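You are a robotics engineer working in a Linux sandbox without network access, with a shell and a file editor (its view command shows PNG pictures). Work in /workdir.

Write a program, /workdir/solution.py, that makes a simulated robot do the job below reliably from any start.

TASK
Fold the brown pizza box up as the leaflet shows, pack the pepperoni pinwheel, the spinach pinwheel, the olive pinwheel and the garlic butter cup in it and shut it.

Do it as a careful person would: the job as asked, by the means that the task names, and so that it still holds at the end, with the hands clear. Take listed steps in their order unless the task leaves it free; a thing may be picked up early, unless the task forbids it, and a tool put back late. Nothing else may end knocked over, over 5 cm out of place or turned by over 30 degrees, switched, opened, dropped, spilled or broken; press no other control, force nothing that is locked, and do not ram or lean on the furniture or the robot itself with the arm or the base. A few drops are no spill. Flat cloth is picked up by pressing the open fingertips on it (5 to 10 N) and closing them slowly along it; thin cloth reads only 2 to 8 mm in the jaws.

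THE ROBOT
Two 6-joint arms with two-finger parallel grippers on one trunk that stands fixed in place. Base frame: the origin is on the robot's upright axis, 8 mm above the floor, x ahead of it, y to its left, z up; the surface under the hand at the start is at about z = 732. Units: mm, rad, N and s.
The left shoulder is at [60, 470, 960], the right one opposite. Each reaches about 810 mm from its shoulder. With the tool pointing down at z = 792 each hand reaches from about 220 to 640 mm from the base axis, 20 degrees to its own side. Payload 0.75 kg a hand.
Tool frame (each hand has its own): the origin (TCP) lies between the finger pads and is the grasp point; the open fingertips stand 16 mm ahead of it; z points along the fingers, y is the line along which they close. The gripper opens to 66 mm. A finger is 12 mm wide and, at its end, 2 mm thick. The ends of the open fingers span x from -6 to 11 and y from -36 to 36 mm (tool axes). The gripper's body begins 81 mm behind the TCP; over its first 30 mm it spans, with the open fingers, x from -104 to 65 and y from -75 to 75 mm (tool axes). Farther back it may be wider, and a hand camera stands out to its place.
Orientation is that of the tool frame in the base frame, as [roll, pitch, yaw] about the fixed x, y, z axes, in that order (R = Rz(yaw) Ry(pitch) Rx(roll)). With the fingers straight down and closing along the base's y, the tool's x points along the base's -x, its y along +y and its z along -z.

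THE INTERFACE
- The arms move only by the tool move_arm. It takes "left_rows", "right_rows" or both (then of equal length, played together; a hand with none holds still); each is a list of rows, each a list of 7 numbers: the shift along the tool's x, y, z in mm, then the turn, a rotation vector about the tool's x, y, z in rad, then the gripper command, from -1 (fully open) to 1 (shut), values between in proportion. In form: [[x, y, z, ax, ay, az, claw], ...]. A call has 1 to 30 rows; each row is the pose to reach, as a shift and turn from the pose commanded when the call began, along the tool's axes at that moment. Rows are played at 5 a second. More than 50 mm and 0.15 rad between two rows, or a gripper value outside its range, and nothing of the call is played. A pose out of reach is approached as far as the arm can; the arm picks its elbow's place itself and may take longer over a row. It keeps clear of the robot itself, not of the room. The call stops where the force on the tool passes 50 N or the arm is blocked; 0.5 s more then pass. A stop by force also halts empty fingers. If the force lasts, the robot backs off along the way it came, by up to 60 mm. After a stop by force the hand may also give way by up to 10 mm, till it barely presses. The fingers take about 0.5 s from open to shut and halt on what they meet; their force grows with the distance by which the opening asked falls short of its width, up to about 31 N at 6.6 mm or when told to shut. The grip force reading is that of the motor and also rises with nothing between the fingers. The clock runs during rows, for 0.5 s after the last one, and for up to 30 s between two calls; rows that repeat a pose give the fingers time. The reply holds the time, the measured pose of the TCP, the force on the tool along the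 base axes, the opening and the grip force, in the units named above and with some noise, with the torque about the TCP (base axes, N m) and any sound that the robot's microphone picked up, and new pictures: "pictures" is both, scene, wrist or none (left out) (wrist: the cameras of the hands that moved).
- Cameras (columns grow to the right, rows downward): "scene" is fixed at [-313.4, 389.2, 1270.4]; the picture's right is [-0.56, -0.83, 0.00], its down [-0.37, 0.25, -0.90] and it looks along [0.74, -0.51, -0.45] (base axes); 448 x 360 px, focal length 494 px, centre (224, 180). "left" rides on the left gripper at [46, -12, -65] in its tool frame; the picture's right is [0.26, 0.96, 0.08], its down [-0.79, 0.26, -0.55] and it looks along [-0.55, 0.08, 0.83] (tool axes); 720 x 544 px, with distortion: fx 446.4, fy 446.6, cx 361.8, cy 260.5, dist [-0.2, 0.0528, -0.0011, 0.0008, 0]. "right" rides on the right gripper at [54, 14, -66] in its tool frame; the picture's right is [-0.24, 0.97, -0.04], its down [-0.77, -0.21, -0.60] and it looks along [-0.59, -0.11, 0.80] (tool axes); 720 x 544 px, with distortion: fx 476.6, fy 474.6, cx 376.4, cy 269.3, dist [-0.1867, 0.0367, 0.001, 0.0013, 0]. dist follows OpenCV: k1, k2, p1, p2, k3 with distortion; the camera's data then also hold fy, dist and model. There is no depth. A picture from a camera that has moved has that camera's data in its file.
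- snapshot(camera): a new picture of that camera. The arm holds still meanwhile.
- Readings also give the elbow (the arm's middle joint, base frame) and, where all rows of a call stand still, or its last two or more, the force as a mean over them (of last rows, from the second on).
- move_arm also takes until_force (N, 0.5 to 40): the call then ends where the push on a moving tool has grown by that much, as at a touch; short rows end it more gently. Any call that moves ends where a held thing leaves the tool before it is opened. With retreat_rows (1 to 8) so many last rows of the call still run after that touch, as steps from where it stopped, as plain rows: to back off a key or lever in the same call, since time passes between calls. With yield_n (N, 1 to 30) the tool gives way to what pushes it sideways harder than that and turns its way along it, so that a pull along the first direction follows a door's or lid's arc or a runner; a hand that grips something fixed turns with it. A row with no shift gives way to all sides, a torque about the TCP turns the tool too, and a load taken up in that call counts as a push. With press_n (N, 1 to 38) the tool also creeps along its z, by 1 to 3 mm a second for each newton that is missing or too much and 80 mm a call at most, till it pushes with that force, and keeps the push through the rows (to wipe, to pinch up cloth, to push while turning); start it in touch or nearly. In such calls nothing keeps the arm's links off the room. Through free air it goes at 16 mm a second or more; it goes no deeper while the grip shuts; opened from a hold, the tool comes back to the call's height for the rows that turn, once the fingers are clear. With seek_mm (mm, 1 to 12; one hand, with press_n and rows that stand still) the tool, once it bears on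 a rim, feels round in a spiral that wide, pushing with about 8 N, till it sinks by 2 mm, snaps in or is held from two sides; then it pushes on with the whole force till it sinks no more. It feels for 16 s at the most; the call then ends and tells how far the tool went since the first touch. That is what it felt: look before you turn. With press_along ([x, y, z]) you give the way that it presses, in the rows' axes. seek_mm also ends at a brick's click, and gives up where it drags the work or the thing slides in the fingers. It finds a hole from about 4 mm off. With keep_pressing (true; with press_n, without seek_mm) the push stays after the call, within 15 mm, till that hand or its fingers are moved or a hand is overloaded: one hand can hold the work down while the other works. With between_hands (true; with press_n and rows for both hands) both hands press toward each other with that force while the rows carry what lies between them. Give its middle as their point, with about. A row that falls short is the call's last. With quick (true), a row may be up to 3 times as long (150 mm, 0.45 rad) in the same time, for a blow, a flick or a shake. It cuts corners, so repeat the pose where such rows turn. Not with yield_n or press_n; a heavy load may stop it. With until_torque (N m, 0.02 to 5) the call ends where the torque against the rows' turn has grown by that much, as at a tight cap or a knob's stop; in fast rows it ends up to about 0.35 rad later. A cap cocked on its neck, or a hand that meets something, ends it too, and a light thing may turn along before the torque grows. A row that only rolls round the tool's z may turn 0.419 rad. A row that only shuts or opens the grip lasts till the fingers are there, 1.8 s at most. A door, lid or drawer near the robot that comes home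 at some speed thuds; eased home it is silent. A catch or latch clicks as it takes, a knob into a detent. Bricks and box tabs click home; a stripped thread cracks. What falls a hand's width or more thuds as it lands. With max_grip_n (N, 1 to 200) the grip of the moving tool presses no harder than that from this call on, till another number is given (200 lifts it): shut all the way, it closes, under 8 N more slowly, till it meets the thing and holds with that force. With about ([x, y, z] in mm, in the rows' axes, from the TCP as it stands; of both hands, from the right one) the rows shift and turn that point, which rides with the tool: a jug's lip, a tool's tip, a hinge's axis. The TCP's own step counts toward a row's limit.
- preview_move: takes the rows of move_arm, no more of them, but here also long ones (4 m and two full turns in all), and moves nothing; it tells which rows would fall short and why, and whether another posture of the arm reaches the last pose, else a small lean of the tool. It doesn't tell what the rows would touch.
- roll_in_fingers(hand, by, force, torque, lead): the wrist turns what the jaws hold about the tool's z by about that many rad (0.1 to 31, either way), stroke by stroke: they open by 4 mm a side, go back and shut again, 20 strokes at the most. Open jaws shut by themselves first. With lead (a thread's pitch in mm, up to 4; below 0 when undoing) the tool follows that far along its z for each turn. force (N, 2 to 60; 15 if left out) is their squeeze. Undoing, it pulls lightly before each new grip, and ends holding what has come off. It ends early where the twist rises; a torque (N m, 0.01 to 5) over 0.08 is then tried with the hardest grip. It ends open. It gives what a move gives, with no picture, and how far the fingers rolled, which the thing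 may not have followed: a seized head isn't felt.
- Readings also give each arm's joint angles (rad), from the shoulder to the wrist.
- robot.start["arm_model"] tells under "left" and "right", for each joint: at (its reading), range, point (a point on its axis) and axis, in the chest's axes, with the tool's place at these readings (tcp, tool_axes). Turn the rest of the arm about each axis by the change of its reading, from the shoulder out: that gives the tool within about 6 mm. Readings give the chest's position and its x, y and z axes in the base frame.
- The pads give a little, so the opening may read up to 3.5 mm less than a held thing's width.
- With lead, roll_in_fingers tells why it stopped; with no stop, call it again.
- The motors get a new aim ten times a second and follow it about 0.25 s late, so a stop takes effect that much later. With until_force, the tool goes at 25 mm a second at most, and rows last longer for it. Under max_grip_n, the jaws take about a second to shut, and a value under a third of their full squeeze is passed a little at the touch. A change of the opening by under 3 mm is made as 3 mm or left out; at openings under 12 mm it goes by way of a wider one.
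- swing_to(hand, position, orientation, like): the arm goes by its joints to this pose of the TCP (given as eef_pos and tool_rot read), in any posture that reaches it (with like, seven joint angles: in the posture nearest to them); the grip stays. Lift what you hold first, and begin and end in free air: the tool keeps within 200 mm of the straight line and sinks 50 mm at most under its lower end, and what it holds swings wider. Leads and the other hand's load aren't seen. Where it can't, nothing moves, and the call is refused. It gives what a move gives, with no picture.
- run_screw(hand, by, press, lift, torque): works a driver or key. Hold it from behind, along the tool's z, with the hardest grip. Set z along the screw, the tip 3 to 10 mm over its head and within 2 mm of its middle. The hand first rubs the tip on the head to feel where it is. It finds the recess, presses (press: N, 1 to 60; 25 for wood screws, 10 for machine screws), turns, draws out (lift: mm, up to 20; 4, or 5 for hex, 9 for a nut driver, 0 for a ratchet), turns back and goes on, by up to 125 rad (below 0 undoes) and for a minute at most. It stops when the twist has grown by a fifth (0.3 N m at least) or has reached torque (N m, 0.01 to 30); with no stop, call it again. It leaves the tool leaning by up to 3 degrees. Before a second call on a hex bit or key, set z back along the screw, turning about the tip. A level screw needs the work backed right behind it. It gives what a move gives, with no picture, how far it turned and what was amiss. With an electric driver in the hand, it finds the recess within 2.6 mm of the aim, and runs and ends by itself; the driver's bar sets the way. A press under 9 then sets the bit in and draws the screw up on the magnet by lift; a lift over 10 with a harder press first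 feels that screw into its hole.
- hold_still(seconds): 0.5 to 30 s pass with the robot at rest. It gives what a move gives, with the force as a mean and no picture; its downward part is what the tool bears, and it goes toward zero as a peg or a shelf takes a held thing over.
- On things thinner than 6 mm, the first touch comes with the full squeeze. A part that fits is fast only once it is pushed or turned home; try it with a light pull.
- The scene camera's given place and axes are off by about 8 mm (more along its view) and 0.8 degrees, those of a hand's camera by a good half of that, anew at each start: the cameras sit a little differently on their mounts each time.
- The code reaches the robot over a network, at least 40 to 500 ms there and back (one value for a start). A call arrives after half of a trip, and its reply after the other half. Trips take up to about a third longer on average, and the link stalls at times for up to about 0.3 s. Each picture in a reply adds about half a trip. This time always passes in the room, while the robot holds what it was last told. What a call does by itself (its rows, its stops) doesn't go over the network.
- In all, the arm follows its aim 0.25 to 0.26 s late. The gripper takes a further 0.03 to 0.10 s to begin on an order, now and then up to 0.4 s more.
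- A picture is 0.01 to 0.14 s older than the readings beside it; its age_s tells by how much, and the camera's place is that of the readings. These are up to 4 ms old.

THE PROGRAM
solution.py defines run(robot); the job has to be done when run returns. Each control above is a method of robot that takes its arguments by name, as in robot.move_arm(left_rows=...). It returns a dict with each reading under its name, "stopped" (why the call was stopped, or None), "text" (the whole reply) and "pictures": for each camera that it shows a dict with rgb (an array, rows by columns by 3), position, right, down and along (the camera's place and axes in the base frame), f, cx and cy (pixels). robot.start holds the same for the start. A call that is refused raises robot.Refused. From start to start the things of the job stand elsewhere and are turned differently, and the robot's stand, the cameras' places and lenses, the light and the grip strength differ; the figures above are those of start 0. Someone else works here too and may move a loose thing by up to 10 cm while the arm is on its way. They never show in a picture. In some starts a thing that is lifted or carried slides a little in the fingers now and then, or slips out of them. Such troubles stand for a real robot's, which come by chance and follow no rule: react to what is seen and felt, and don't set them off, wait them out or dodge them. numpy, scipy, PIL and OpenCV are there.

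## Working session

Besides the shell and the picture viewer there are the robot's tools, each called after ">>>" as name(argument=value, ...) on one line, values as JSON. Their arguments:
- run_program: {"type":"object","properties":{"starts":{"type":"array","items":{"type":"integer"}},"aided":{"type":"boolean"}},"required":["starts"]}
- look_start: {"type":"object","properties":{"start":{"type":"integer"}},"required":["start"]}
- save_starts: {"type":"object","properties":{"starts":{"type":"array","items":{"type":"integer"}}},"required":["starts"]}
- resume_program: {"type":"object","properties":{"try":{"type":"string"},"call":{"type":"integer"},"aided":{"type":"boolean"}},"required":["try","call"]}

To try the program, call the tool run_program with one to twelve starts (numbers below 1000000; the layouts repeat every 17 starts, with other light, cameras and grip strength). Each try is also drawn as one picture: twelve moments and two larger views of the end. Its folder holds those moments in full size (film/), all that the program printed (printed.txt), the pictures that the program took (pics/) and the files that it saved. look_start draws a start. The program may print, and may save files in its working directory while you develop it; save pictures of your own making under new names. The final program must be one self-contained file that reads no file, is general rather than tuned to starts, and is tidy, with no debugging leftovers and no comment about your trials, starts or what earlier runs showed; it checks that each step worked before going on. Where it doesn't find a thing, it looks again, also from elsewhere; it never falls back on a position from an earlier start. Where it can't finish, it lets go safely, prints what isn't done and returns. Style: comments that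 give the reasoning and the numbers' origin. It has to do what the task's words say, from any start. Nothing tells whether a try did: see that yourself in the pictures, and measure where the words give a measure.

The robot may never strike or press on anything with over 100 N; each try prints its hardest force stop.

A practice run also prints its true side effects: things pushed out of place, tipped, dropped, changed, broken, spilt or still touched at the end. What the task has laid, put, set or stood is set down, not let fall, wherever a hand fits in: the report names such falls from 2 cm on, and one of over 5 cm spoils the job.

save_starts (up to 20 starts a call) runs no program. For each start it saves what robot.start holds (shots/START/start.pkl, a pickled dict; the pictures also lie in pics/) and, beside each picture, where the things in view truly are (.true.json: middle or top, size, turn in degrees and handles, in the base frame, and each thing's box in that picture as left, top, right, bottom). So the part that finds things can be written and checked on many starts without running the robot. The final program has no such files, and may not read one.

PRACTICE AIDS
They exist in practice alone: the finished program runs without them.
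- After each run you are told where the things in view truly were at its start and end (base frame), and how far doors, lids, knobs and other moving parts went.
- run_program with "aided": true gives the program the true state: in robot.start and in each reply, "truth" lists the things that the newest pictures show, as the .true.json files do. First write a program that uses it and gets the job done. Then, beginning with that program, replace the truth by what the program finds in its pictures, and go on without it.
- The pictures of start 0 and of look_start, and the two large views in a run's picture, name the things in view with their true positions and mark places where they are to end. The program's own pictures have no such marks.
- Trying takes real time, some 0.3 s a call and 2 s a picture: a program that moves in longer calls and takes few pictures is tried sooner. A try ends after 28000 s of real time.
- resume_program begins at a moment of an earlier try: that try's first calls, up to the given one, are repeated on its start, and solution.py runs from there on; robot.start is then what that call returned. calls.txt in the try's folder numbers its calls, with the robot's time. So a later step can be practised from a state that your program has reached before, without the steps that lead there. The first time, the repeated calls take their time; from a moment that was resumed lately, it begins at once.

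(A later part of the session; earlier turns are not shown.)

```bash
cd /workdir && sed -n '/^def griptest(/,$p' runs/067_start128/solution.py | grep -v '^STATE' | cut -c1-220 | head -150; for r in runs/06[3-7]*; do echo "== $r"; grep -v -E '^\[|^STEP' $r/printed.txt | cut -c1-260 | head -16; done
```

```text
def griptest(j):
    j.food=j.search_food(lambda f:len(f)>=4)[:4]; j.food.sort(key=lambda f:-f[1]); a=j.left
    def rd(): return f"{a.gap:.1f}/{j.rig.reply['left_grasp_force']:.1f}"
    for i in (2,1):
        g=j.grasps(a,i)[0]; f=j.food[i]; j.find_piece(a,i,g); g=j.grasps(a,i)[0]; j.find_piece(a,i,g); g=j.grasps(a,i)[0]
        j.play(j.over(a,g,height=64).line(shift(25*Z)@g,60).line(g,40))
        for mg,first in ((2,60),(2,59),(2,58),(1,60),(1,59),(1,58),(200,60),(200,59),(200,58)):
            o=[]; extra=0
            for op in np.arange(first,35,-3.1):
                j.rig.play(Way(a).stay(1,opening=op),max_grip_n=mg); o.append(f'{op:.1f}:'+rd())
                if j.rig.reply['left_grasp_force']>(1.5 if mg>9 else .8):
                    extra+=1
                    if extra>2 or mg>9: break
            j.rig.wait(1); o.append(rd()); print('G step',i,mg,*o[2:])
            j.rig.play(Way(a).stay(1,opening=OPEN))
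        for mg in (2,2,2,1,1,1):
            t=j.rig.reply['clock']; o=[]
            j.rig.play(Way(a).by(.5*Z*(1 if mg==2 else -1),opening=0),max_grip_n=mg)
            for k in range(7):
                o.append(f"{j.rig.reply['clock']-t:.1f}s:"+rd()); j.rig.wait(.5)
            print('G shut',i,mg,*o); j.rig.play(Way(a).stay(1,opening=OPEN))
        j.play(Way(a).by(70*Z))

def griptest2(j):
    j.food=j.search_food(lambda f:len(f)>=4)[:4]; j.food.sort(key=lambda f:-f[1]); a=j.left
    def rd(): return f"{a.gap:.1f}/{j.rig.reply['left_grasp_force']:.1f}"
    for i in (1,3):
        g=j.grasps(a,i)[0]; j.find_piece(a,i,g); g=j.grasps(a,i)[0]; j.find_piece(a,i,g); g=j.grasps(a,i)[0]
        print('G piece',j.food[i])
        j.play(j.over(a,g,height=64).line(shift(25*Z)@g,60).line(g,40))
        first=56
        for n in range(14):
            o=[]; t=j.rig.reply['clock']
            for op in np.arange(first,30,-.6):
                j.rig.play(Way(a).stay(1,opening=min(OPEN,op+7) if a.opening<OPEN else OPEN).stay(1,opening=op),max_grip_n=200); o.append(f'{op:.1f}:'+rd())
                if j.rig.reply['left_grasp_force']>1.3: break
            first=op+1.2+np.random.rand()*.6
            o.append(f"{j.rig.reply['clock']-t:.0f}s")
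            if n<3:
                j.play(Way(a).by(60*Z)); o.append(rd()); j.play(Way(a).by(60*Y).by(-60*Y)); o.append(rd()); j.play(Way(a).line(g,40)); o.append(rd())
            if n>6:
                j.rig.play(Way(a).stay(1),max_grip_n=2); o.append('mg '+rd())
                j.rig.play(Way(a).stay(1,opening=0),max_grip_n=2); o.append(rd()); j.rig.wait(1); o.append(rd())
            print('G probe',i,*o)
            j.rig.play(Way(a).stay(1,opening=OPEN))
        j.play(Way(a).by(70*Z))

def griptest3(j):
    j.food=j.search_food(lambda f:len(f)>=4)[:4]; j.food.sort(key=lambda f:-f[1]); a=j.left
    def rd(): return f"{a.gap:.1f}/{j.rig.reply['left_grasp_force']:.1f}"
    for i in (1,3,0):
        g=j.grasps(a,i)[0]; j.find_piece(a,i,g); g=j.grasps(a,i)[0]; j.find_piece(a,i,g); g=j.grasps(a,i)[0]
        print('G piece',j.food[i])
        j.play(j.over(a,g,height=64).line(shift(25*Z)@g,60).line(g,40))
        for n in range(15):
            o=[]; t=j.rig.reply['clock']
            for op in np.arange(57+n*.2,30,-3.):
                j.rig.play(Way(a).stay(1,opening=op),max_grip_n=200); o.append(f'{op:.1f}:'+rd())
                if j.rig.reply['left_grasp_force']>1.2: break
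            j.rig.wait(.5); o.append(rd())
            o.append(f"{j.rig.reply['clock']-t:.0f}s")
            print('G probe',i,*o)
            j.rig.play(Way(a).stay(1,opening=OPEN))
        j.play(Way(a).by(70*Z))
        r=j.rig.robot.snapshot(camera='left'); print('G truth',[t for t in r.get('truth',[]) if 'pinwheel' in str(t.get('name'))][:2])

def griptest4(j):
    j.food=j.search_food(lambda f:len(f)>=4)[:4]; j.food.sort(key=lambda f:-f[1]); a=j.left
    def rd(): return f"{a.gap:.1f}/{j.rig.reply['left_grasp_force']:.1f}"
    for i,mg in ((1,1),(3,2),(0,1)):
        g=j.grasps(a,i)[0]; j.find_piece(a,i,g); g=j.grasps(a,i)[0]; j.find_piece(a,i,g); g=j.grasps(a,i)[0]
        j.play(j.over(a,g,height=64).line(shift(25*Z)@g,60).line(g,40))
        o=[]
        for n in range(24):
            j.rig.play(Way(a).stay(1,opening=0).stay(4),max_grip_n=mg); o.append(rd())
            j.rig.play(Way(a).stay(1,opening=OPEN-(n*.37)%3).stay(1)); o[-1]+=f'>{a.gap:.1f}'
        print('G probe',i,mg,*o)
        j.play(Way(a).by(70*Z))

def griptest5(j):
    j.food=j.search_food(lambda f:len(f)>=4)[:4]; j.food.sort(key=lambda f:-f[1]); a=j.left
    def rd(): return f"{a.gap:.1f}/{j.rig.reply['left_grasp_force']:.1f}"
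    for i,mg,ops in ((1,200,(49,48,47,46)),(3,200,(46,45,44,43)),(0,2,(49,48,47,46))):
        g=j.grasps(a,i)[0]; j.find_piece(a,i,g); g=j.grasps(a,i)[0]; j.find_piece(a,i,g); g=j.grasps(a,i)[0]
        j.play(j.over(a,g,height=64).line(shift(25*Z)@g,60).line(g,40))
        for op in ops:
            o=[]
            for n in range(8):
                j.rig.play(Way(a).stay(1,opening=op).stay(4),max_grip_n=mg); o.append(rd())
                j.rig.play(Way(a).stay(1,opening=OPEN).stay(1))
            print('G probe',i,mg,op,*o)
        j.play(Way(a).by(70*Z))

def griptest6(j):
    j.food=j.search_food(lambda f:len(f)>=4)[:4]; j.food.sort(key=lambda f:-f[1]); a=j.left
    o=[]
    def rd(): return f"{a.gap:.1f}/{a.squeeze:.1f}"
    def play(*w,**k): r=j.rig.play(*w,**k); a.opening<OPEN and o.append(f'{a.opening:.1f}:'+rd()); return r
    for i in range(4):
        if not j.grasps(a,i): continue
        g=j.grasps(a,i)[0]; j.find_piece(a,i,g); g=j.grasps(a,i)[0]; j.find_piece(a,i,g); g=j.grasps(a,i)[0]
        j.play(j.over(a,g,height=64).line(shift(25*Z)@g,60).line(g,40)); j.play=play; first=57
        for n in range(7):
            global FOOD_RADIUS
            FOOD_RADIUS=(first-1)/2
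            o.clear(); j.grip(a); first=a.opening+2+np.random.rand()*1.25; FOOD_RADIUS=28
            o.append('|'); j.play(Way(a).by(30*Z,45).by(40*Y,150).by(-40*Y,150)); j.play(Way(a).line(g,45))
            print('G',i,*o[-8:])
        j.play(Way(a).stay(1,OPEN).stay(2).by(70*Z)); j.play=j.lplay

def griptest7(j):
    j.food=j.search_food(lambda f:len(f)>=4)[:4]; j.food.sort(key=lambda f:-f[1]); a=j.left
    def rd(): return f"{a.gap:.1f}/{a.squeeze:.1f}"
    for i,(mg,rows,to) in zip((1,3,0),RECIPES):
        g=j.grasps(a,i)[0]; j.find_piece(a,i,g); g=j.grasps(a,i)[0]
        j.play(j.over(a,g,height=64).line(shift(25*Z)@g,60).line(g,40))
        o=[]
        for n in range(9):
            j.rig.play(Way(a).stay(1,opening=57-n%3).stay(3))
            j.rig.play(Way(a).stay(rows,opening=to),max_grip_n=mg); o.append(rd()); j.rig.wait(1); o[-1]+='>'+rd()
        print('G probe',i,mg,rows,*o)
        j.play(Way(a).stay(1,OPEN).stay(2).by(70*Z))
RECIPES=[(1,30,42),(2,30,42),(3.5,30,42)]

BASE=0
STEPS=['griptest7']
NORETRY=True
== runs/063_start128
G probe 1 1 44.2/7.1>65.6 45.1/2.0>65.1 44.2/2.9>65.3 44.4/2.3>65.3 45.7/0.9>64.8 42.0/1.8>64.6 44.0/1.4>63.9 41.0/3.5>63.2 42.7/1.6>62.6 40.5/2.6>65.5 41.8/1.2>64.8 40.5/2.6>65.5 40.3/2.7>64.3 40.3/2.8>64.3 40.0/2.5>63.9 40.0/2.8>62.9 41.5/0.8>63.6 40.1/2.1>6
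G probe 3 2 47.8/2.4>65.6 45.7/1.3>65.3 47.6/1.0>65.6 44.5/1.8>64.9 44.4/8.8>64.9 42.8/3.0>63.9 43.2/2.5>63.2 41.7/2.4>63.1 44.0/0.9>62.9 41.8/2.0>66.0 41.8/2.7>64.9 42.8/1.2>64.9 41.5/2.9>64.4 41.5/2.8>64.6 42.3/1.7>63.4 41.7/2.9>63.6 42.2/2.0>63.1 41.0/2.6>6
G probe 0 1 47.9/6.5>66.0 46.9/2.3>66.0 48.3/1.1>65.3 45.2/2.5>65.3 43.9/1.5>64.3 44.4/2.1>64.3 43.7/2.8>63.8 43.2/2.1>63.2 44.5/0.8>62.6 45.1/0.7>66.0 45.2/0.3>65.3 44.5/0.8>64.6 43.5/2.4>64.6 42.3/3.1>64.4 43.9/1.4>63.8 43.4/1.2>63.4 41.7/2.8>63.6 43.0/0.6>6
                                                                                                                                                                                                                                                                    
== runs/064_start128
   # 48 ['stopped in row 3 (left hand): the held thing left the tool; the commanded pose is now the measured one']
   # 53 ['stopped in row 3 (left hand): the held thing left the tool; the commanded pose is now the measured one']
   # 58 ['stopped in row 3 (left hand): the held thing left the tool; the commanded pose is now the measured one']
   # 63 ['stopped in row 3 (left hand): the held thing left the tool; the commanded pose is now the measured one']
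   # 68 ['stopped in row 4 (left hand): the held thing left the tool; the commanded pose is now the measured one']
   # 73 ['stopped in row 4 (left hand): the held thing left the tool; the commanded pose is now the measured one']
   # 78 ['stopped in row 3 (left hand): the held thing left the tool; the commanded pose is now the measured one']
   # 83 ['stopped in row 2 (left hand): the held thing left the tool; the commanded pose is now the measured one']
G probe 1 200 49 48.5/2.0 48.5/2.0 48.5/2.3 48.5/1.8 49.0/1.1 48.5/2.2 48.5/1.8 48.5/1.9
   # 88 ['stopped in row 3 (left hand): the held thing left the tool; the commanded pose is now the measured one']
   # 93 ['stopped in row 3 (left hand): the held thing left the tool; the commanded pose is now the measured one']
G probe 1 200 48 47.1/4.0 47.6/0.0 47.6/0.0 47.6/0.1 47.6/0.0 47.6/0.1 47.6/0.0 47.6/0.0
G probe 1 200 47 46.6/0.1 46.6/0.2 46.6/0.1 46.6/0.1 46.6/0.1 46.6/0.1 46.6/0.0 46.6/0.1
G probe 1 200 46 45.6/0.0 45.6/0.1 45.6/0.1 45.6/0.1 45.6/0.2 45.6/0.1 45.6/0.1 45.6/0.0
   # 152 ['stopped in row 3 (left hand): the held thing left the tool; the commanded pose is now the measured one']
G probe 3 200 46 46.8/3.2 46.2/0.0 46.1/0.0 46.1/0.2 46.1/0.1 46.1/0.0 46.1/0.1 46.1/0.0
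== runs/065_start128
G 0 55.8:55.9/0.2 54.5:55.1/0.0 53.2:53.0/0.1 52.0:52.0/0.4 50.8:50.0/1.7 | 50.8:50.0/0.9 50.8:50.0/1.8
   # 58 ['stopped in row 8 (left hand): the held thing left the tool; the commanded pose is now the measured one']
G 0 50.8:50.8/0.0 49.6:50.0/0.1 48.3:49.0/0.0 47.1:47.1/0.7 46.7:46.1/1.6 | 46.7:46.1/2.1 46.7:46.1/1.8
G 0 47.9:48.1/0.3 46.6:46.9/0.0 45.4:45.1/0.0 44.1:44.4/0.8 43.8:42.0/1.9 | 43.8:42.0/1.4 43.8:42.0/1.8
G 0 45.9:46.1/0.1 44.7:45.1/0.0 43.4:43.4/0.7 43.1:41.8/2.6 | 43.1:41.8/1.6 43.1:41.8/2.8
   # 86 ['stopped in row 6 (left hand): the held thing left the tool; the commanded pose is now the measured one']
G 0 45.4:45.9/0.0 44.2:44.2/1.4 43.8:45.1/0.0 42.6:41.8/2.1 | 42.6:41.8/2.3 42.6:41.8/1.7
G 0 44.8:44.9/0.0 43.6:42.0/1.9 | 43.6:42.0/2.0 43.6:42.0/1.8
G 0 46.5:46.1/0.1 45.2:45.1/0.0 44.0:44.4/1.2 43.6:42.0/2.2 | 43.6:42.0/1.5 43.6:42.0/2.2
   # 116 ['stopped in row 6 (left hand): the held thing left the tool; the commanded pose is now the measured one']
G 1 54.5:55.1/0.1 53.2:53.0/0.2 52.0:52.0/0.0 50.8:51.2/0.4 49.5:48.6/1.6 | 49.5:48.6/1.3 49.5:48.6/1.2
   # 124 ['stopped in row 6 (left hand): the held thing left the tool; the commanded pose is now the measured one']
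   # 132 ['stopped in row 7 (left hand): the held thing left the tool; the commanded pose is now the measured one']
G 1 48.2:48.6/0.1 46.9:46.9/0.6 46.6:44.9/1.3 46.2:46.1/0.3 45.0:44.5/1.5 | 45.0:44.5/1.5 45.0:44.5/2.1
   # 141 ['stopped in row 8 (left hand): the held thing left the tool; the commanded pose is now the measured one']
G 1 47.8:47.6/0.0 46.6:44.9/1.2 46.2:46.1/0.2 45.0:44.5/2.5 | 45.0:44.5/1.8 45.0:44.5/2.1
== runs/066_start128
   # 64 ['stopped in row 3 (left hand): the held thing left the tool; the commanded pose is now the measured one']
   # 75 ['stopped in row 3 (left hand): the held thing left the tool; the commanded pose is now the measured one']
G 0 47.0:47.3/0.0 45.8:46.1/0.1 44.5:44.2/0.2 43.2:43.4/1.1 42.9:42.7/2.4 | 42.9:42.7/2.0 42.9:42.7/2.2
G 0 43.8:43.9/0.6 43.4:43.4/0.1 42.2:42.0/0.1 40.9:40.6/0.0 39.7:39.8/0.0 38.4:38.8/0.1 37.2:36.7/0.2 |
G 0 44.1:43.9/0.0 42.9:42.8/0.0 41.6:41.8/0.0 40.4:40.8/0.1 39.1:38.8/0.0 37.9:37.7/0.0 36.6:36.7/0.0 |
G 0 44.4:44.9/0.0 43.1:42.8/0.0 41.9:41.8/0.1 40.6:40.8/0.0 39.4:39.8/0.0 38.1:37.7/0.0 36.9:36.7/0.0 |
G 0 43.9:43.9/0.0 42.6:42.8/0.1 41.4:41.8/0.0 40.1:39.8/0.0 38.9:38.8/0.1 37.6:37.7/0.0 36.4:36.7/0.0 |
G 0 44.6:44.9/0.0 43.3:43.9/0.1 42.1:41.8/0.0 40.8:40.8/0.2 39.6:39.8/0.0 38.3:38.8/0.1 37.1:36.7/0.2 |
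G 0 44.7:44.9/0.0 43.4:43.9/0.0 42.2:41.8/0.1 40.9:40.8/0.1 39.7:39.8/0.1 38.4:38.8/0.1 37.2:36.7/0.1 |
   # 397 ['stopped in row 2 (left hand): the held thing left the tool; the commanded pose is now the measured one']
G 1 52.0:51.9/0.1 50.8:50.7/0.1 49.5:49.6/0.0 48.2:49.5/0.2 47.0:46.2/2.2 | 47.0:46.2/1.6 47.0:46.2/1.9
G 1 50.1:50.2/0.2 48.8:49.0/0.1 47.6:46.2/1.6 | 47.6:46.2/1.1 47.6:46.2/1.2
G 1 50.3:50.2/0.0 49.0:49.0/0.0 47.8:46.1/2.0 | 47.8:46.1/1.3 47.8:46.2/1.5
G 1 50.6:50.2/0.0 49.3:49.0/0.0 48.1:48.5/1.0 47.7:46.1/1.6 | 47.7:46.1/1.6 47.7:46.1/1.3
G 1 50.6:50.2/0.1 49.3:49.0/0.1 48.1:48.3/0.7 47.7:46.1/2.4 | 47.7:46.1/1.7 47.7:46.1/1.8
   # 441 ['stopped in row 2 (left hand): the held thing left the tool; the commanded pose is now the measured one']
== runs/067_start128
   # 46 ['stopped in row 13 (left hand): the held thing left the tool; the commanded pose is now the measured one']
G probe 1 1 30 46.8/1.2>46.8/0.0 46.9/1.2>46.9/0.9 46.9/0.5>46.9/0.9 46.2/1.4>46.2/1.2 42.7/0.1>42.7/0.0 42.7/0.0>42.7/0.1 41.7/0.2>41.7/0.1 41.0/1.2>41.0/0.3 40.3/0.9>40.3/1.6
   # 81 ['stopped in row 19 (left hand): the held thing left the tool; the commanded pose is now the measured one']
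   # 84 ['stopped in row 11 (left hand): the held thing left the tool; the commanded pose is now the measured one']
   # 92 ['stopped in row 30 (left hand): the held thing left the tool; the commanded pose is now the measured one']
G probe 3 2 30 42.7/2.5>42.7/2.7 43.2/1.4>43.2/0.7 41.8/0.0>41.8/0.1 42.8/0.0>42.8/0.1 41.1/0.8>41.1/1.2 42.2/0.1>42.2/0.1 41.5/0.9>41.5/1.0 40.8/0.5>40.8/0.2 42.8/0.1>42.8/0.0
   # 129 ['stopped in row 30 (left hand): the held thing left the tool; the commanded pose is now the measured one']
   # 143 ['stopped in row 30 (left hand): the held thing left the tool; the commanded pose is now the measured one']
G probe 0 3.5 30 46.2/4.2>46.2/4.1 47.1/2.2>47.1/1.7 42.3/0.7>42.3/1.1 41.7/0.6>41.7/1.1 43.7/0.2>43.7/0.0 42.2/1.2>42.2/0.6 42.5/0.7>42.5/1.2 41.8/1.3>41.8/1.3 42.2/1.1>42.3/1.3
                                                                                                                                                                                                                                                                    
```

```bash
cd /workdir && cat dev/dbg.py dev/dev.py | cut -c1-240; grep -n 'P carry' runs/088_start215/printed.txt | cut -c1-120 | head -60
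```

```text
import pickle, zlib
np.set_printoptions(precision=1, suppress=True, linewidth=200)
TN={'left side':'far side','right side':'near side','left front ear':'far front ear','right front ear':'near front ear','left back ear':'far back ear','right back ear':'near back ear','front wall':'front','wall top':'top','inner wall':'inne
AB={'far side':'fS','near side':'nS','far front ear':'fFE','near front ear':'nFE','far back ear':'fBE','near back ear':'nBE','far wing':'fW','near wing':'nW'}
def true_box(truth, prev=None):
    T={t['name']:t for t in truth}; ang=dict(prev.angles) if prev else dict.fromkeys(PANELS,0.)
    for a,b in TN.items():
        if 'brown pizza box '+a in T: ang[b]=T['brown pizza box '+a]['now']
    if 'brown pizza box' in T:
        b=T['brown pizza box']; pose=frame(turn(Z,b['yaw']-180),b['centre']); tilt=b['tilt']
    else: pose=prev.pose if prev else np.eye(4); tilt=-1
    if tilt==0:
        b0=Box(np.eye(4),ang); P=[np.zeros(3)]; Q=[b['centre']]
        for a,n in TN.items():
            t=T.get('brown pizza box '+a)
            if t and PANELS[n].parent=='floor': P.append(PANELS[n].point); Q.append(t['pivot'])
            elif t and n in('top','inner','lid','flap') and abs(ang['front' if n in('top','inner') else 'back'])<1: P.append(apply(b0.panel(n),PANELS[n].point)); Q.append(t['pivot'])
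        r=least_squares(lambda x:np.r_[(apply(pose@nudge(np.r_[x[:3],0,0,x[3]]),P)-Q).ravel(),x[3]*.06],np.zeros(4)).x; pose=pose@nudge(np.r_[r[:3],0,0,r[3]])
    B=Box(pose,ang); B.tilt=tilt; B.seen=[b for a,b in TN.items() if 'brown pizza box '+a in T]
    return B
class Spy:
    """Wraps the robot: logs every reply, keeps the truth."""
    def __init__(s, robot):
        s.r=robot; s.start=robot.start; s.Refused=robot.Refused; s.n=0; s.log=[]; s.tb=None; s.T={}; s.last=robot.start; s.note('start',{},robot.start); s.n=0
    def note(s,name,kw,o):
        s.n+=1
        if o.get('truth'): s.tb=true_box(o['truth'],s.tb); s.truth=o['truth']; s.T.update({t['name']:t for t in s.truth})
        if 'clock' in o: s.last=o
        odd=[l for l in o['text'].split('\n') if not l.startswith(('left_','right_','chest','clock','left joints','right joints','taken','pictures','stops so far'))]
        if odd: print('   #',s.n+BASE,odd)
    def __getattr__(s,name):
        def f(**kw):
            o=getattr(s.r,name)(**kw); s.note(name,kw,o); return o
        return f
    def say(s,tag=''):
        b=s.tb
        if b is None: print(f'[{s.n+BASE} {s.last["clock"]:.0f}s] {tag}'); return
        print(f'[{s.n+BASE} {s.last["clock"]:.0f}s] {tag} |',*b.pose[:3,3].round().astype(int),'yaw %.0f'%np.degrees(rotvec(b.pose[:3,:3])[2]),f'tilt {b.tilt}' if b.tilt else '',' '.join(f'{AB.get(k,k)}{"=" if k in b.seen else "?"}{v:.0f}' 
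import os,sys,traceback,base64,inspect,time
KEYS='begin clear centre fside nside ffe nfe fbe nbe front roll back fwing nwing flap open pack shut'.split()
def who(k=2,n=2): return '<'.join(f'{f.function}:{f.lineno}' for f in inspect.stack(0)[k:k+n])
_fit_box,_find_food=fit_box,find_food
def dump(views,**k):
    s=J; pickle.dump(dict(views=[(v.pic,v.pose,v.blind>0,v.camera.arm.name) for v in views],tpose=s.spy.tb and s.E@s.spy.tb.pose,tang=s.spy.tb and s.spy.tb.angles,seen=s.spy.tb and s.spy.tb.seen,T=s.spy.T,E=s.E,**k),open(f'w{s.spy.n+BASE:04
def fit_box(views,box,creases,reach):
    b=_fit_box(views,box,creases,reach); s=J; t=s.spy.tb
    dump(views,tag='box',pose0=box.pose,ang0=box.angles,creases=creases,reach=reach)
    if b is None: s.spy.say(f'L FAIL {who(3)}'); return b
    sup=np.concatenate([Outline(v,b).support() for v in views]); o=f'L {who(3,1)} n{len(sup)} {sup.mean():.2f}'
    if t:
        d=inverse(s.E@t.pose)@b.pose; o+=f' e{np.r_[d[:2,3],np.degrees(rotvec(d[:3,:3])[2])]}'
        o+=''.join(f' {AB.get(k,k)}:{a:.0f}/{t.angles[k]:.0f}' for k,a in b.angles.items() if k in creases or k in t.seen and abs(a-t.angles[k])>4)
        print(f'[{s.spy.n+BASE}]',o)
    else: print(f'[{s.spy.n+BASE}]',o,b.pose[:2,3].round(),''.join(f' {AB.get(k,k)}:{b.angles[k]:.0f}' for k in creases))
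    return b
def find_food(views,box):
    F=_find_food(views,box); s=J; dump(views[-3:],tag='food',pose0=box.pose,ang0=box.angles)
    T={k[:3]:apply(s.E,t['centre']) for k,t in s.spy.T.items() if 'pinw' in k or 'cup' in k}
    print(f'[{s.spy.n+BASE}] FOOD {len(views)}v',*[f'{f[:2].round()}'+(lambda k:f'{k}{(f-T[k])[:2]}' if k else '')(min(T,key=lambda k:norm(T[k]-f),default=None)) for f in F]); return F
_view=HandCamera.view
def view(self,pic): v=_view(self,pic); v.pic=pic; return v
HandCamera.view=view
class Dev(Job):
    """Logging and checkpoints."""
    def __init__(s,robot):
        global J; J=s
        s.spy=robot if type(robot).__name__=='MR' else Spy(robot)
        if not all(h in s.spy.start['pictures'] for h in HANDS):
            s.spy.start=dict(s.spy.start,pictures={h:s.spy.snapshot(camera=h)['pictures'][h] for h in HANDS})
        super().__init__(s.spy); s.E=np.eye(4); s.play=s.lplay
    def lplay(s,*ways,**k):
        try: return s.rig.play(*ways,**k)
        finally:
            F=inverse(s.box.pose)
            s.spy.say(f'P {who(2,1)} '+' '.join(f"{a.name[0]}{apply(F@a.pose(),TIP).round()} d{apply(F@a.pose(),TIP)-apply(F@a.pose(a.aim),TIP)} F{np.array(s.rig.reply[a.name+'_force']).round()} g{a.gap:.1f}/{s.rig.reply[a.name+'_grasp_forc
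    def survey_blank(s,h):
        ok=super().survey_blank(h)
        if s.spy.tb: s.E=s.box.pose@inverse(s.spy.tb.pose)
        print('SURVEY',ok,s.box.pose[:3,3],s.spy.tb and (s.box.pose-s.spy.tb.pose)[:3,3],*[a.offsets*1000 for a in s.arms]); return ok
    def let_go(s):
        e=sys.exc_info(); print('TROUBLE',s.spy.n+BASE,e[1],[(f.name,f.lineno) for f in traceback.extract_tb(e[2])][:5])
        if NORETRY: raise RuntimeError
        super().let_go()
    def state(s): return dict(cal={a.name:(a.offsets,inverse(c.reported_mount)@c.mount,a.command,a.aim,a.heading,0,a.push,a.opening) for a,c in s.cameras.items()},box=(s.box.pose,s.box.angles),other={k:getattr(s,k) for k in ('E','food','out
    def restore(s,st):
        for a,c in s.cameras.items(): a.offsets,m,a.command,a.aim,a.heading,a.trim,a.push,a.opening=st['cal'][a.name]; c.mount=c.reported_mount@m
        s.box=Box(st['box'][0]).folded(st['box'][1]); s.__dict__.update(st['other'])
        s.surveys=[(None,[])]; s.rig.clicked=s.box.angles['top']>85
        if s.box.angles['top']>85: s.box.angles.update({k:90 for k in PANELS if k.endswith(("side","front ear","front","top","inner"))})
def run(robot):
    try:
        global BASE,STEPS
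        if STATE: _,BASE,k,state=min(STATE,key=lambda s:abs(s[0]-robot.start['clock'])); STEPS=[s for s in STEPS if s not in KEYS or k not in KEYS or KEYS.index(s)>KEYS.index(k)]
        j=Dev(robot); S=dict(zip(KEYS,j.steps()))
        if STATE: j.restore(pickle.loads(base64.b64decode(state)))
        for st in STEPS:
            print('STEP',st,'call',j.spy.n+BASE)
            if st in S: j.attempt(*S[st][1:])
            else: globals()[st](j)
            j.spy.snapshot(camera='scene'); j.rig.wait(.5); j.spy.say('DONE '+st)
            pickle.dump((j.spy.n+BASE,j.state()),open(f'after_{st}.pkl','wb'))
        j.spy.say('END')
    except Exception: print('CRASH',traceback.format_exc()[-1500:])
    print(' '*3500)
26:[39 101s] P carry:1736 l[-47. 294.   3.] d[-1.1  1.1  0.3] F[ 0. -0.  3.] g66.0/0.0 | 291 -163 732 yaw 1  
27:[40 104s] P carry:1737 l[-45. 293.   2.] d[ 0.2  0.2 -0.8] F[-0. -0.  3.] g50.2/3.6 | 291 -163 732 yaw 1  
28:[41 106s] P carry:1747 l[-46. 293.  34.] d[-0.   0.7 -0.6] F[ 1. -3. -5.] g50.2/3.7 | 291 -163 732 yaw 1  
29:[42 110s] P carry:1747 l[282. 555.  33.] d[ 0.2 -1.  -0.7] F[-7.  2. -0.] g50.2/4.2 | 291 -163 732 yaw 1  
30:[43 111s] P carry:1747 l[282. 556.   2.] d[0.3 0.  1. ] F[-3.  0.  3.] g50.2/3.6 | 291 -163 732 yaw 1  
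31:[44 114s] P carry:1752 l[282. 556.  69.] d[-0.4  0.4  0.7] F[-0. -0. -4.] g66.0/0.1 | 291 -163 732 yaw 1  
38:[51 127s] P carry:1736 l[ 95. 319.   2.] d[-0.1  1.6 -0. ] F[-1.  1.  3.] g66.0/0.1 | 291 -163 732 yaw 1  
39:[52 131s] P carry:1737 l[ 95. 320.   1.] d[-0.5  1.6 -0.9] F[-2.  1.  2.] g39.4/8.9 | 291 -163 732 yaw 1  
40:[53 132s] P carry:1747 l[ 95. 320.  34.] d[-0.6  2.  -0.8] F[-1. -0. -4.] g38.3/4.2 | 291 -163 732 yaw 1  
41:[54 135s] P carry:1747 l[202. 557.  34.] d[-0.7 -0.7  0.7] F[-6.  2.  0.] g38.3/3.3 | 291 -163 732 yaw 1  
42:[55 136s] P carry:1747 l[204. 558.   2.] d[0.5 0.5 1. ] F[-0. -1.  1.] g38.3/3.6 | 291 -163 732 yaw 1  
43:[56 139s] P carry:1752 l[203. 558.  68.] d[-0.3  1.1 -0.9] F[-0.  1. -3.] g66.0/0.1 | 291 -163 732 yaw 1  
50:[63 151s] P carry:1736 l[161. 353.   2.] d[-0.5  0.3  0.1] F[ 0. -0.  2.] g66.0/0.0 | 291 -163 732 yaw 1  
51:[64 154s] P carry:1737 l[161. 353.   1.] d[-0.9  1.  -1.5] F[-4.  1.  2.] g41.4/10.2 | 291 -163 732 yaw 1  
52:[65 156s] P carry:1747 l[161. 354.  34.] d[-0.9  1.2 -0.5] F[-1.  1. -4.] g40.5/3.4 | 291 -163 732 yaw 1  
53:[66 158s] P carry:1747 l[124. 557.  31.] d[ 0.3 -1.2 -2. ] F[ 6. -2. -4.] g40.5/2.7 | 291 -163 732 yaw 1  
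54:[67 160s] P carry:1747 l[122. 559.   1.] d[-1.4  0.6 -0.1] F[-0. -0.  6.] g40.5/3.1 | 291 -163 732 yaw 1  
55:[68 163s] P carry:1752 l[121. 559.  68.] d[-1.7  0.8 -0.2] F[-1. -0. -5.] g66.0/0.0 | 291 -163 732 yaw 1  
68:[81 187s] P carry:1736 l[256. 284.   2.] d[-1.1  2.2 -0.1] F[-6.  2.  3.] g66.0/0.0 | 291 -163 732 yaw 1  
69:[82 190s] P carry:1737 l[257. 284.   0.] d[-0.4  2.  -1.9] F[-8.  6.  2.] g42.2/2.7 | 291 -163 732 yaw 1  
70:[83 192s] P carry:1747 l[258. 283.  34.] d[ 0.7  1.3 -0.5] F[-1.  0. -4.] g42.5/2.7 | 291 -163 732 yaw 1  
71:[84 195s] P carry:1747 l[285. 640.  34.] d[-0.1  0.1  0.2] F[-8. -1.  1.] g42.5/3.5 | 291 -163 732 yaw 1  
72:[85 197s] P carry:1747 l[286. 640.   3.] d[0.9 0.9 1.3] F[-0. -0.  2.] g42.5/3.5 | 291 -163 732 yaw 1  
73:[86 199s] P carry:1752 l[285. 640.  68.] d[-0.   0.7 -0.4] F[-0. -1. -4.] g66.0/0.1 | 291 -163 732 yaw 1  
565:[687 1877s] P carry:1736 l[ 17. 329.   2.] d[-2.6  1.9 -0.5] F[-0.  0.  3.] g66.0/0.0 | 388 71 732 yaw 0  front=89 t
566:[688 1881s] P carry:1737 l[ 18. 329.   1.] d[-1.6  1.8 -1.7] F[ 1. -2.  4.] g38.3/3.2 | 388 71 732 yaw 0  front=89 t
567:[689 1883s] P carry:1747 l[ 19. 330.  33.] d[-1.4  2.9 -1.3] F[-1.  0. -4.] g38.3/3.4 | 388 71 732 yaw 0  front=89 t
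568:[690 1885s] P carry:1747 l[ 26. 165.  35.] d[-0.9  2.5 -0.2] F[-5.  3.  2.] g38.3/3.2 | 388 71 732 yaw 0  front=89 t
569:[691 1886s] P carry:1747 l[ 26. 163.  66.] d[-1.2  0.9 -1.2] F[-1.  0. -5.] g38.3/3.9 | 388 71 732 yaw 0  front=89 t
570:[692 1889s] P carry:1747 l[ 33. -40.  69.] d[-2.5  0.6  1. ] F[-8. 10. -1.] g38.3/2.8 | 388 71 732 yaw 0  front=89 t
571:[693 1891s] P carry:1747 l[ 33. -41.   6.] d[-1.8 -0.1  1.9] F[-0. -0.  1.] g38.3/3.6 | 388 71 732 yaw 0  front=89 t
572:[694 1894s] P carry:1752 l[ 33. -42.  70.] d[-2.  -0.9  1.6] F[-0. -0. -4.] g66.0/0.0 | 388 71 732 yaw 0  front=89 t
579:[701 1908s] P carry:1736 l[178. 331.   3.] d[-2.4  2.5  0.2] F[-2. -0.  3.] g66.0/0.0 | 388 71 732 yaw 0  front=89 t
580:[702 1911s] P carry:1737 l[179. 331.   1.] d[-2.   2.5 -1. ] F[-2.  1.  3.] g49.1/3.5 | 388 71 732 yaw 0  front=89 t
581:[703 1913s] P carry:1747 l[180. 330.  34.] d[-0.9  1.8  0.1] F[-0.  1. -4.] g49.1/3.6 | 388 71 732 yaw 0  front=89 t
582:[704 1915s] P carry:1747 l[ 80. 158.  36.] d[0.3 2.4 0.3] F[ 6. -5. -3.] g49.1/3.3 | 388 71 732 yaw 0  front=89 top=
583:[705 1916s] P carry:1747 l[ 79. 157.  67.] d[-0.5  1.2 -0.2] F[-1.  1. -5.] g49.1/3.9 | 388 71 732 yaw 0  front=89 t
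584:[706 1919s] P carry:1747 l[-36. -39.  68.] d[-0.8  2.2 -0.1] F[-6.  8.  1.] g49.1/3.4 | 388 71 732 yaw 0  front=89 t
585:[707 1921s] P carry:1747 l[-37. -40.   5.] d[-2.2  1.5  0.3] F[-1.  2.  2.] g49.1/3.7 | 388 71 732 yaw 0  front=89 t
586:[708 1924s] P carry:1752 l[-36. -42.  69.] d[-1.1 -0.9  0.6] F[-0.  1. -4.] g66.0/0.0 | 388 71 732 yaw 0  front=89 t
593:[715 1939s] P carry:1736 l[ 99. 332.   1.] d[-2.6  2.3 -1. ] F[-2.  1.  3.] g66.0/0.0 | 388 71 732 yaw 0  front=89 t
594:[716 1943s] P carry:1737 l[100. 331.   1.] d[-1.2  1.8 -1.5] F[-1.  1.  3.] g37.8/3.0 | 388 71 732 yaw 0  front=89 t
595:[717 1944s] P carry:1747 l[ 99. 332.  33.] d[-1.7  2.6 -1.7] F[-1.  1. -5.] g38.1/3.4 | 388 71 732 yaw 0  front=89 t
596:[718 1946s] P carry:1747 l[ 64. 161.  35.] d[ 0.4  2.7 -0.8] F[-6.  4.  1.] g38.1/3.4 | 388 71 732 yaw 0  front=89 t
597:[719 1948s] P carry:1747 l[ 63. 159.  66.] d[-0.2  1.2 -1.3] F[-0.  1. -4.] g38.1/3.0 | 388 71 732 yaw 0  front=89 t
598:[720 1950s] P carry:1747 l[34. 31. 69.] d[-1.3  2.4  1.1] F[-6.  6.  0.] g38.1/3.8 | 388 71 732 yaw 0  front=89 top=
599:[721 1952s] P carry:1747 l[34. 30.  5.] d[-1.4  1.3  0.2] F[1. 1. 2.] g38.1/3.1 | 388 71 732 yaw 0  front=89 top=92 
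600:[722 1955s] P carry:1752 l[35. 29. 69.] d[-0.4 -0.4  0.1] F[-1.  0. -4.] g66.0/0.0 | 388 71 732 yaw 0  front=89 top=
607:[729 1970s] P carry:1736 l[181. 415.   2.] d[-1.4  3.  -0.4] F[-2.  1.  3.] g66.0/0.0 | 388 71 732 yaw 0  front=89 t
608:[730 1974s] P carry:1737 l[181. 415.   2.] d[-1.4  2.9 -0.5] F[1. 1. 1.] g40.7/3.4 | 388 71 732 yaw 0  front=89 top=
609:[731 1975s] P carry:1747 l[181. 415.  34.] d[-1.4  2.8 -0.7] F[-0. -0. -5.] g40.7/3.7 | 388 71 732 yaw 0  front=89 t
610:[732 1978s] P carry:1747 l[ 40. 163.  35.] d[-0.3  0.8 -0.7] F[ 4. -2. -3.] g40.7/2.8 | 388 71 732 yaw 0  front=89 t
611:[733 1980s] P carry:1747 l[ 39. 162.  67.] d[-1.6  0.1 -0.8] F[-1.  0. -4.] g40.7/4.0 | 388 71 732 yaw 0  front=89 t
612:[734 1982s] P carry:1747 l[-36.  31.  70.] d[-1.1  1.8  1.6] F[-4.  6. -0.] g40.7/3.6 | 388 71 732 yaw 0  front=89 t
613:[735 1984s] P carry:1747 l[-36.  29.   6.] d[-1.1  0.4  1.5] F[ 1. -1.  2.] g40.7/3.7 | 388 71 732 yaw 0  front=89 t
614:[736 1986s] P carry:1752 l[-37.  29.  69.] d[-1.9 -0.4  1. ] F[ 0.  1. -4.] g65.8/0.1 | 388 71 732 yaw 0  front=89 t
```

```bash
cd /workdir && for r in runs/060* runs/064*; do echo "== $r"; grep -E '^G' $r/printed.txt | cut -c1-200; done
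```

```text
== runs/060_start128
G step 2 2 53.8:53.0/0.0 50.7:50.0/0.1 47.6:48.8/2.7 44.5:48.8/2.9 41.4:48.8/3.1 48.8/2.8
G step 2 2 52.8:52.9/0.1 49.7:49.1/0.7 46.6:48.6/2.0 43.5:48.6/2.2 40.4:48.6/2.2 48.6/2.0
G step 2 2 51.8:51.7/0.0 48.7:48.6/2.2 45.6:48.6/2.1 42.5:48.6/2.1 48.6/2.8
G step 2 1 53.8:52.5/0.0 50.7:49.0/0.9 47.6:49.0/1.2 44.5:49.0/0.5 41.4:49.0/0.5 38.3:49.0/1.3 49.0/0.7
G step 2 1 52.8:52.0/0.0 49.7:48.6/2.1 46.6:48.6/2.1 43.5:48.6/1.6 48.6/2.1
G step 2 1 51.8:50.0/0.0 48.7:48.3/4.0 45.6:48.5/3.3 42.5:48.5/3.0 48.5/3.1
G step 2 200 53.8:54.1/0.1 50.7:51.0/0.0 47.6:48.5/3.4 48.5/2.6
G step 2 200 52.8:53.0/0.1 49.7:50.0/0.1 46.6:48.3/7.8 48.3/7.9
G step 2 200 51.8:52.0/0.3 48.7:49.1/0.0 45.6:48.1/12.8 48.1/12.7
G shut 2 2 1.2s:54.1/0.0 2.5s:49.0/2.1 3.8s:49.0/2.1 5.1s:48.8/2.7 6.4s:48.8/2.2 7.7s:48.8/1.9 9.1s:48.8/2.3
G shut 2 2 1.7s:49.1/2.2 3.0s:49.1/2.2 4.3s:49.1/2.5 5.6s:49.1/2.0 7.0s:49.1/2.4 8.3s:49.1/2.4 9.6s:49.1/2.7
G shut 2 2 1.8s:49.1/2.8 3.1s:49.1/2.7 4.4s:49.1/3.2 5.7s:49.1/3.6 7.0s:49.1/2.9 8.4s:49.1/3.3 9.7s:49.1/3.3
G shut 2 1 1.6s:51.0/0.0 2.9s:49.1/2.9 4.2s:49.1/3.3 5.5s:49.1/2.9 6.8s:49.1/2.1 8.1s:49.1/3.3 9.5s:49.1/3.7
G shut 2 1 1.6s:49.3/3.3 2.9s:49.1/3.0 4.2s:49.1/2.8 5.5s:49.1/2.3 6.9s:49.1/3.0 8.2s:49.1/2.4 9.5s:49.1/2.8
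G shut 2 1 1.3s:54.1/0.0 2.6s:49.0/2.8 3.9s:49.0/2.9 5.2s:49.0/2.8 6.6s:49.0/3.1 7.9s:49.0/2.6 9.2s:49.0/2.8
G step 1 2 53.8:53.0/0.1 50.7:50.8/0.0 47.6:47.3/7.1 44.5:44.0/0.0 41.4:40.6/1.0 38.3:40.6/1.7 40.6/1.6
G step 1 2 52.8:53.6/0.1 49.7:50.7/0.0 46.6:45.1/0.2 43.5:42.2/0.8 40.4:40.8/1.9 37.3:40.8/1.9 40.8/1.6
G step 1 2 51.8:50.8/0.0 48.7:47.8/0.0 45.6:44.9/0.1 42.5:42.0/0.6 39.4:39.8/0.1 36.3:36.0/0.3 36.0/1.0
G step 1 1 53.8:54.1/0.2 50.7:51.0/0.0 47.6:47.9/0.0 44.5:45.1/0.1 41.4:42.0/0.0 38.3:38.9/0.0 35.2:36.4/1.0 36.4/0.9
G step 1 1 52.8:50.8/0.0 49.7:47.9/0.0 46.6:45.1/0.0 43.5:42.0/0.0 40.4:38.9/0.0 37.3:36.4/0.9 36.4/1.4
G step 1 1 51.8:53.0/0.0 48.7:49.0/0.0 45.6:46.1/0.1 42.5:43.0/0.0 39.4:40.0/0.0 36.3:36.6/6.2 36.7/0.1
G step 1 200 53.8:53.7/0.2 50.7:50.8/0.0 47.6:47.8/0.0 44.5:44.9/0.2 41.4:41.8/0.1 38.3:37.7/0.1 35.2:34.9/0.1 34.9/0.1
G step 1 200 52.8:52.9/0.1 49.7:49.8/0.1 46.6:46.8/0.1 43.5:43.9/0.2 40.4:40.8/0.1 37.3:36.7/0.1 36.7/0.1
G step 1 200 51.8:51.9/0.0 48.7:48.8/0.1 45.6:45.7/0.0 42.5:42.8/0.0 39.4:39.8/0.2 36.3:36.7/0.1 36.7/0.0
G shut 1 2 1.6s:49.8/0.0 2.9s:33.2/3.9 4.2s:32.0/3.7 5.5s:32.0/3.2 6.8s:32.0/3.5 8.2s:32.0/3.4 9.5s:32.0/3.7
G shut 1 2 1.1s:57.0/0.0 2.4s:36.0/0.1 3.7s:32.1/10.1 5.0s:32.1/2.7 6.3s:32.1/3.0 7.7s:32.1/2.4 9.0s:32.1/3.3
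G shut 1 2 1.6s:48.5/0.1 2.9s:33.8/0.8 4.2s:32.0/2.8 5.5s:32.1/3.1 6.8s:32.1/2.6 8.2s:32.1/3.3 9.5s:32.1/3.3
G shut 1 1 1.6s:51.0/0.0 2.9s:33.8/2.3 4.2s:33.3/1.4 5.5s:33.3/1.3 6.8s:33.3/0.9 8.2s:33.3/1.3 9.5s:33.3/0.7
G shut 1 1 1.1s:57.0/0.1 2.4s:36.0/0.1 3.7s:33.3/0.8 5.0s:33.3/0.1 6.3s:33.3/1.2 7.6s:33.3/1.4 9.0s:33.3/1.0
G shut 1 1 1.5s:53.0/0.0 2.8s:34.0/4.8 4.1s:32.6/1.5 5.4s:32.6/1.6 6.8s:32.6/1.8 8.1s:32.6/1.8 9.4s:32.6/1.9
== runs/064_start128
G probe 1 200 49 48.5/2.0 48.5/2.0 48.5/2.3 48.5/1.8 49.0/1.1 48.5/2.2 48.5/1.8 48.5/1.9
G probe 1 200 48 47.1/4.0 47.6/0.0 47.6/0.0 47.6/0.1 47.6/0.0 47.6/0.1 47.6/0.0 47.6/0.0
G probe 1 200 47 46.6/0.1 46.6/0.2 46.6/0.1 46.6/0.1 46.6/0.1 46.6/0.1 46.6/0.0 46.6/0.1
G probe 1 200 46 45.6/0.0 45.6/0.1 45.6/0.1 45.6/0.1 45.6/0.2 45.6/0.1 45.6/0.1 45.6/0.0
G probe 3 200 46 46.8/3.2 46.2/0.0 46.1/0.0 46.1/0.2 46.1/0.1 46.1/0.0 46.1/0.1 46.1/0.0
G probe 3 200 45 45.1/0.2 45.1/0.1 45.1/0.2 45.1/0.0 45.1/0.1 45.1/0.1 45.1/0.0 45.1/0.1
G probe 3 200 44 43.9/0.1 43.9/0.0 43.9/0.1 43.9/0.1 43.9/0.2 43.9/0.0 43.9/0.0 43.9/0.1
G probe 3 200 43 43.2/0.7 43.2/0.9 43.2/0.2 43.2/0.7 43.2/0.1 43.2/0.5 43.0/0.4 43.2/0.1
G probe 0 2 49 49.1/0.0 48.3/0.1 48.5/0.1 48.1/0.0 48.1/0.0 48.1/0.1 47.9/0.0 48.5/0.1
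G probe 0 2 48 48.3/0.1 47.9/0.0 48.1/0.0 48.5/0.0 48.5/0.0 47.9/0.0 48.3/0.1 47.9/0.2
G probe 0 2 47 47.9/0.1 47.9/0.0 47.9/0.1 48.3/0.2 47.9/0.1 46.9/0.1 47.9/0.1 45.6/0.4
G probe 0 2 46 45.1/0.6 46.9/0.0 46.9/0.1 45.2/0.5 45.6/0.3 44.9/0.1 46.8/0.1 45.1/0.6
```

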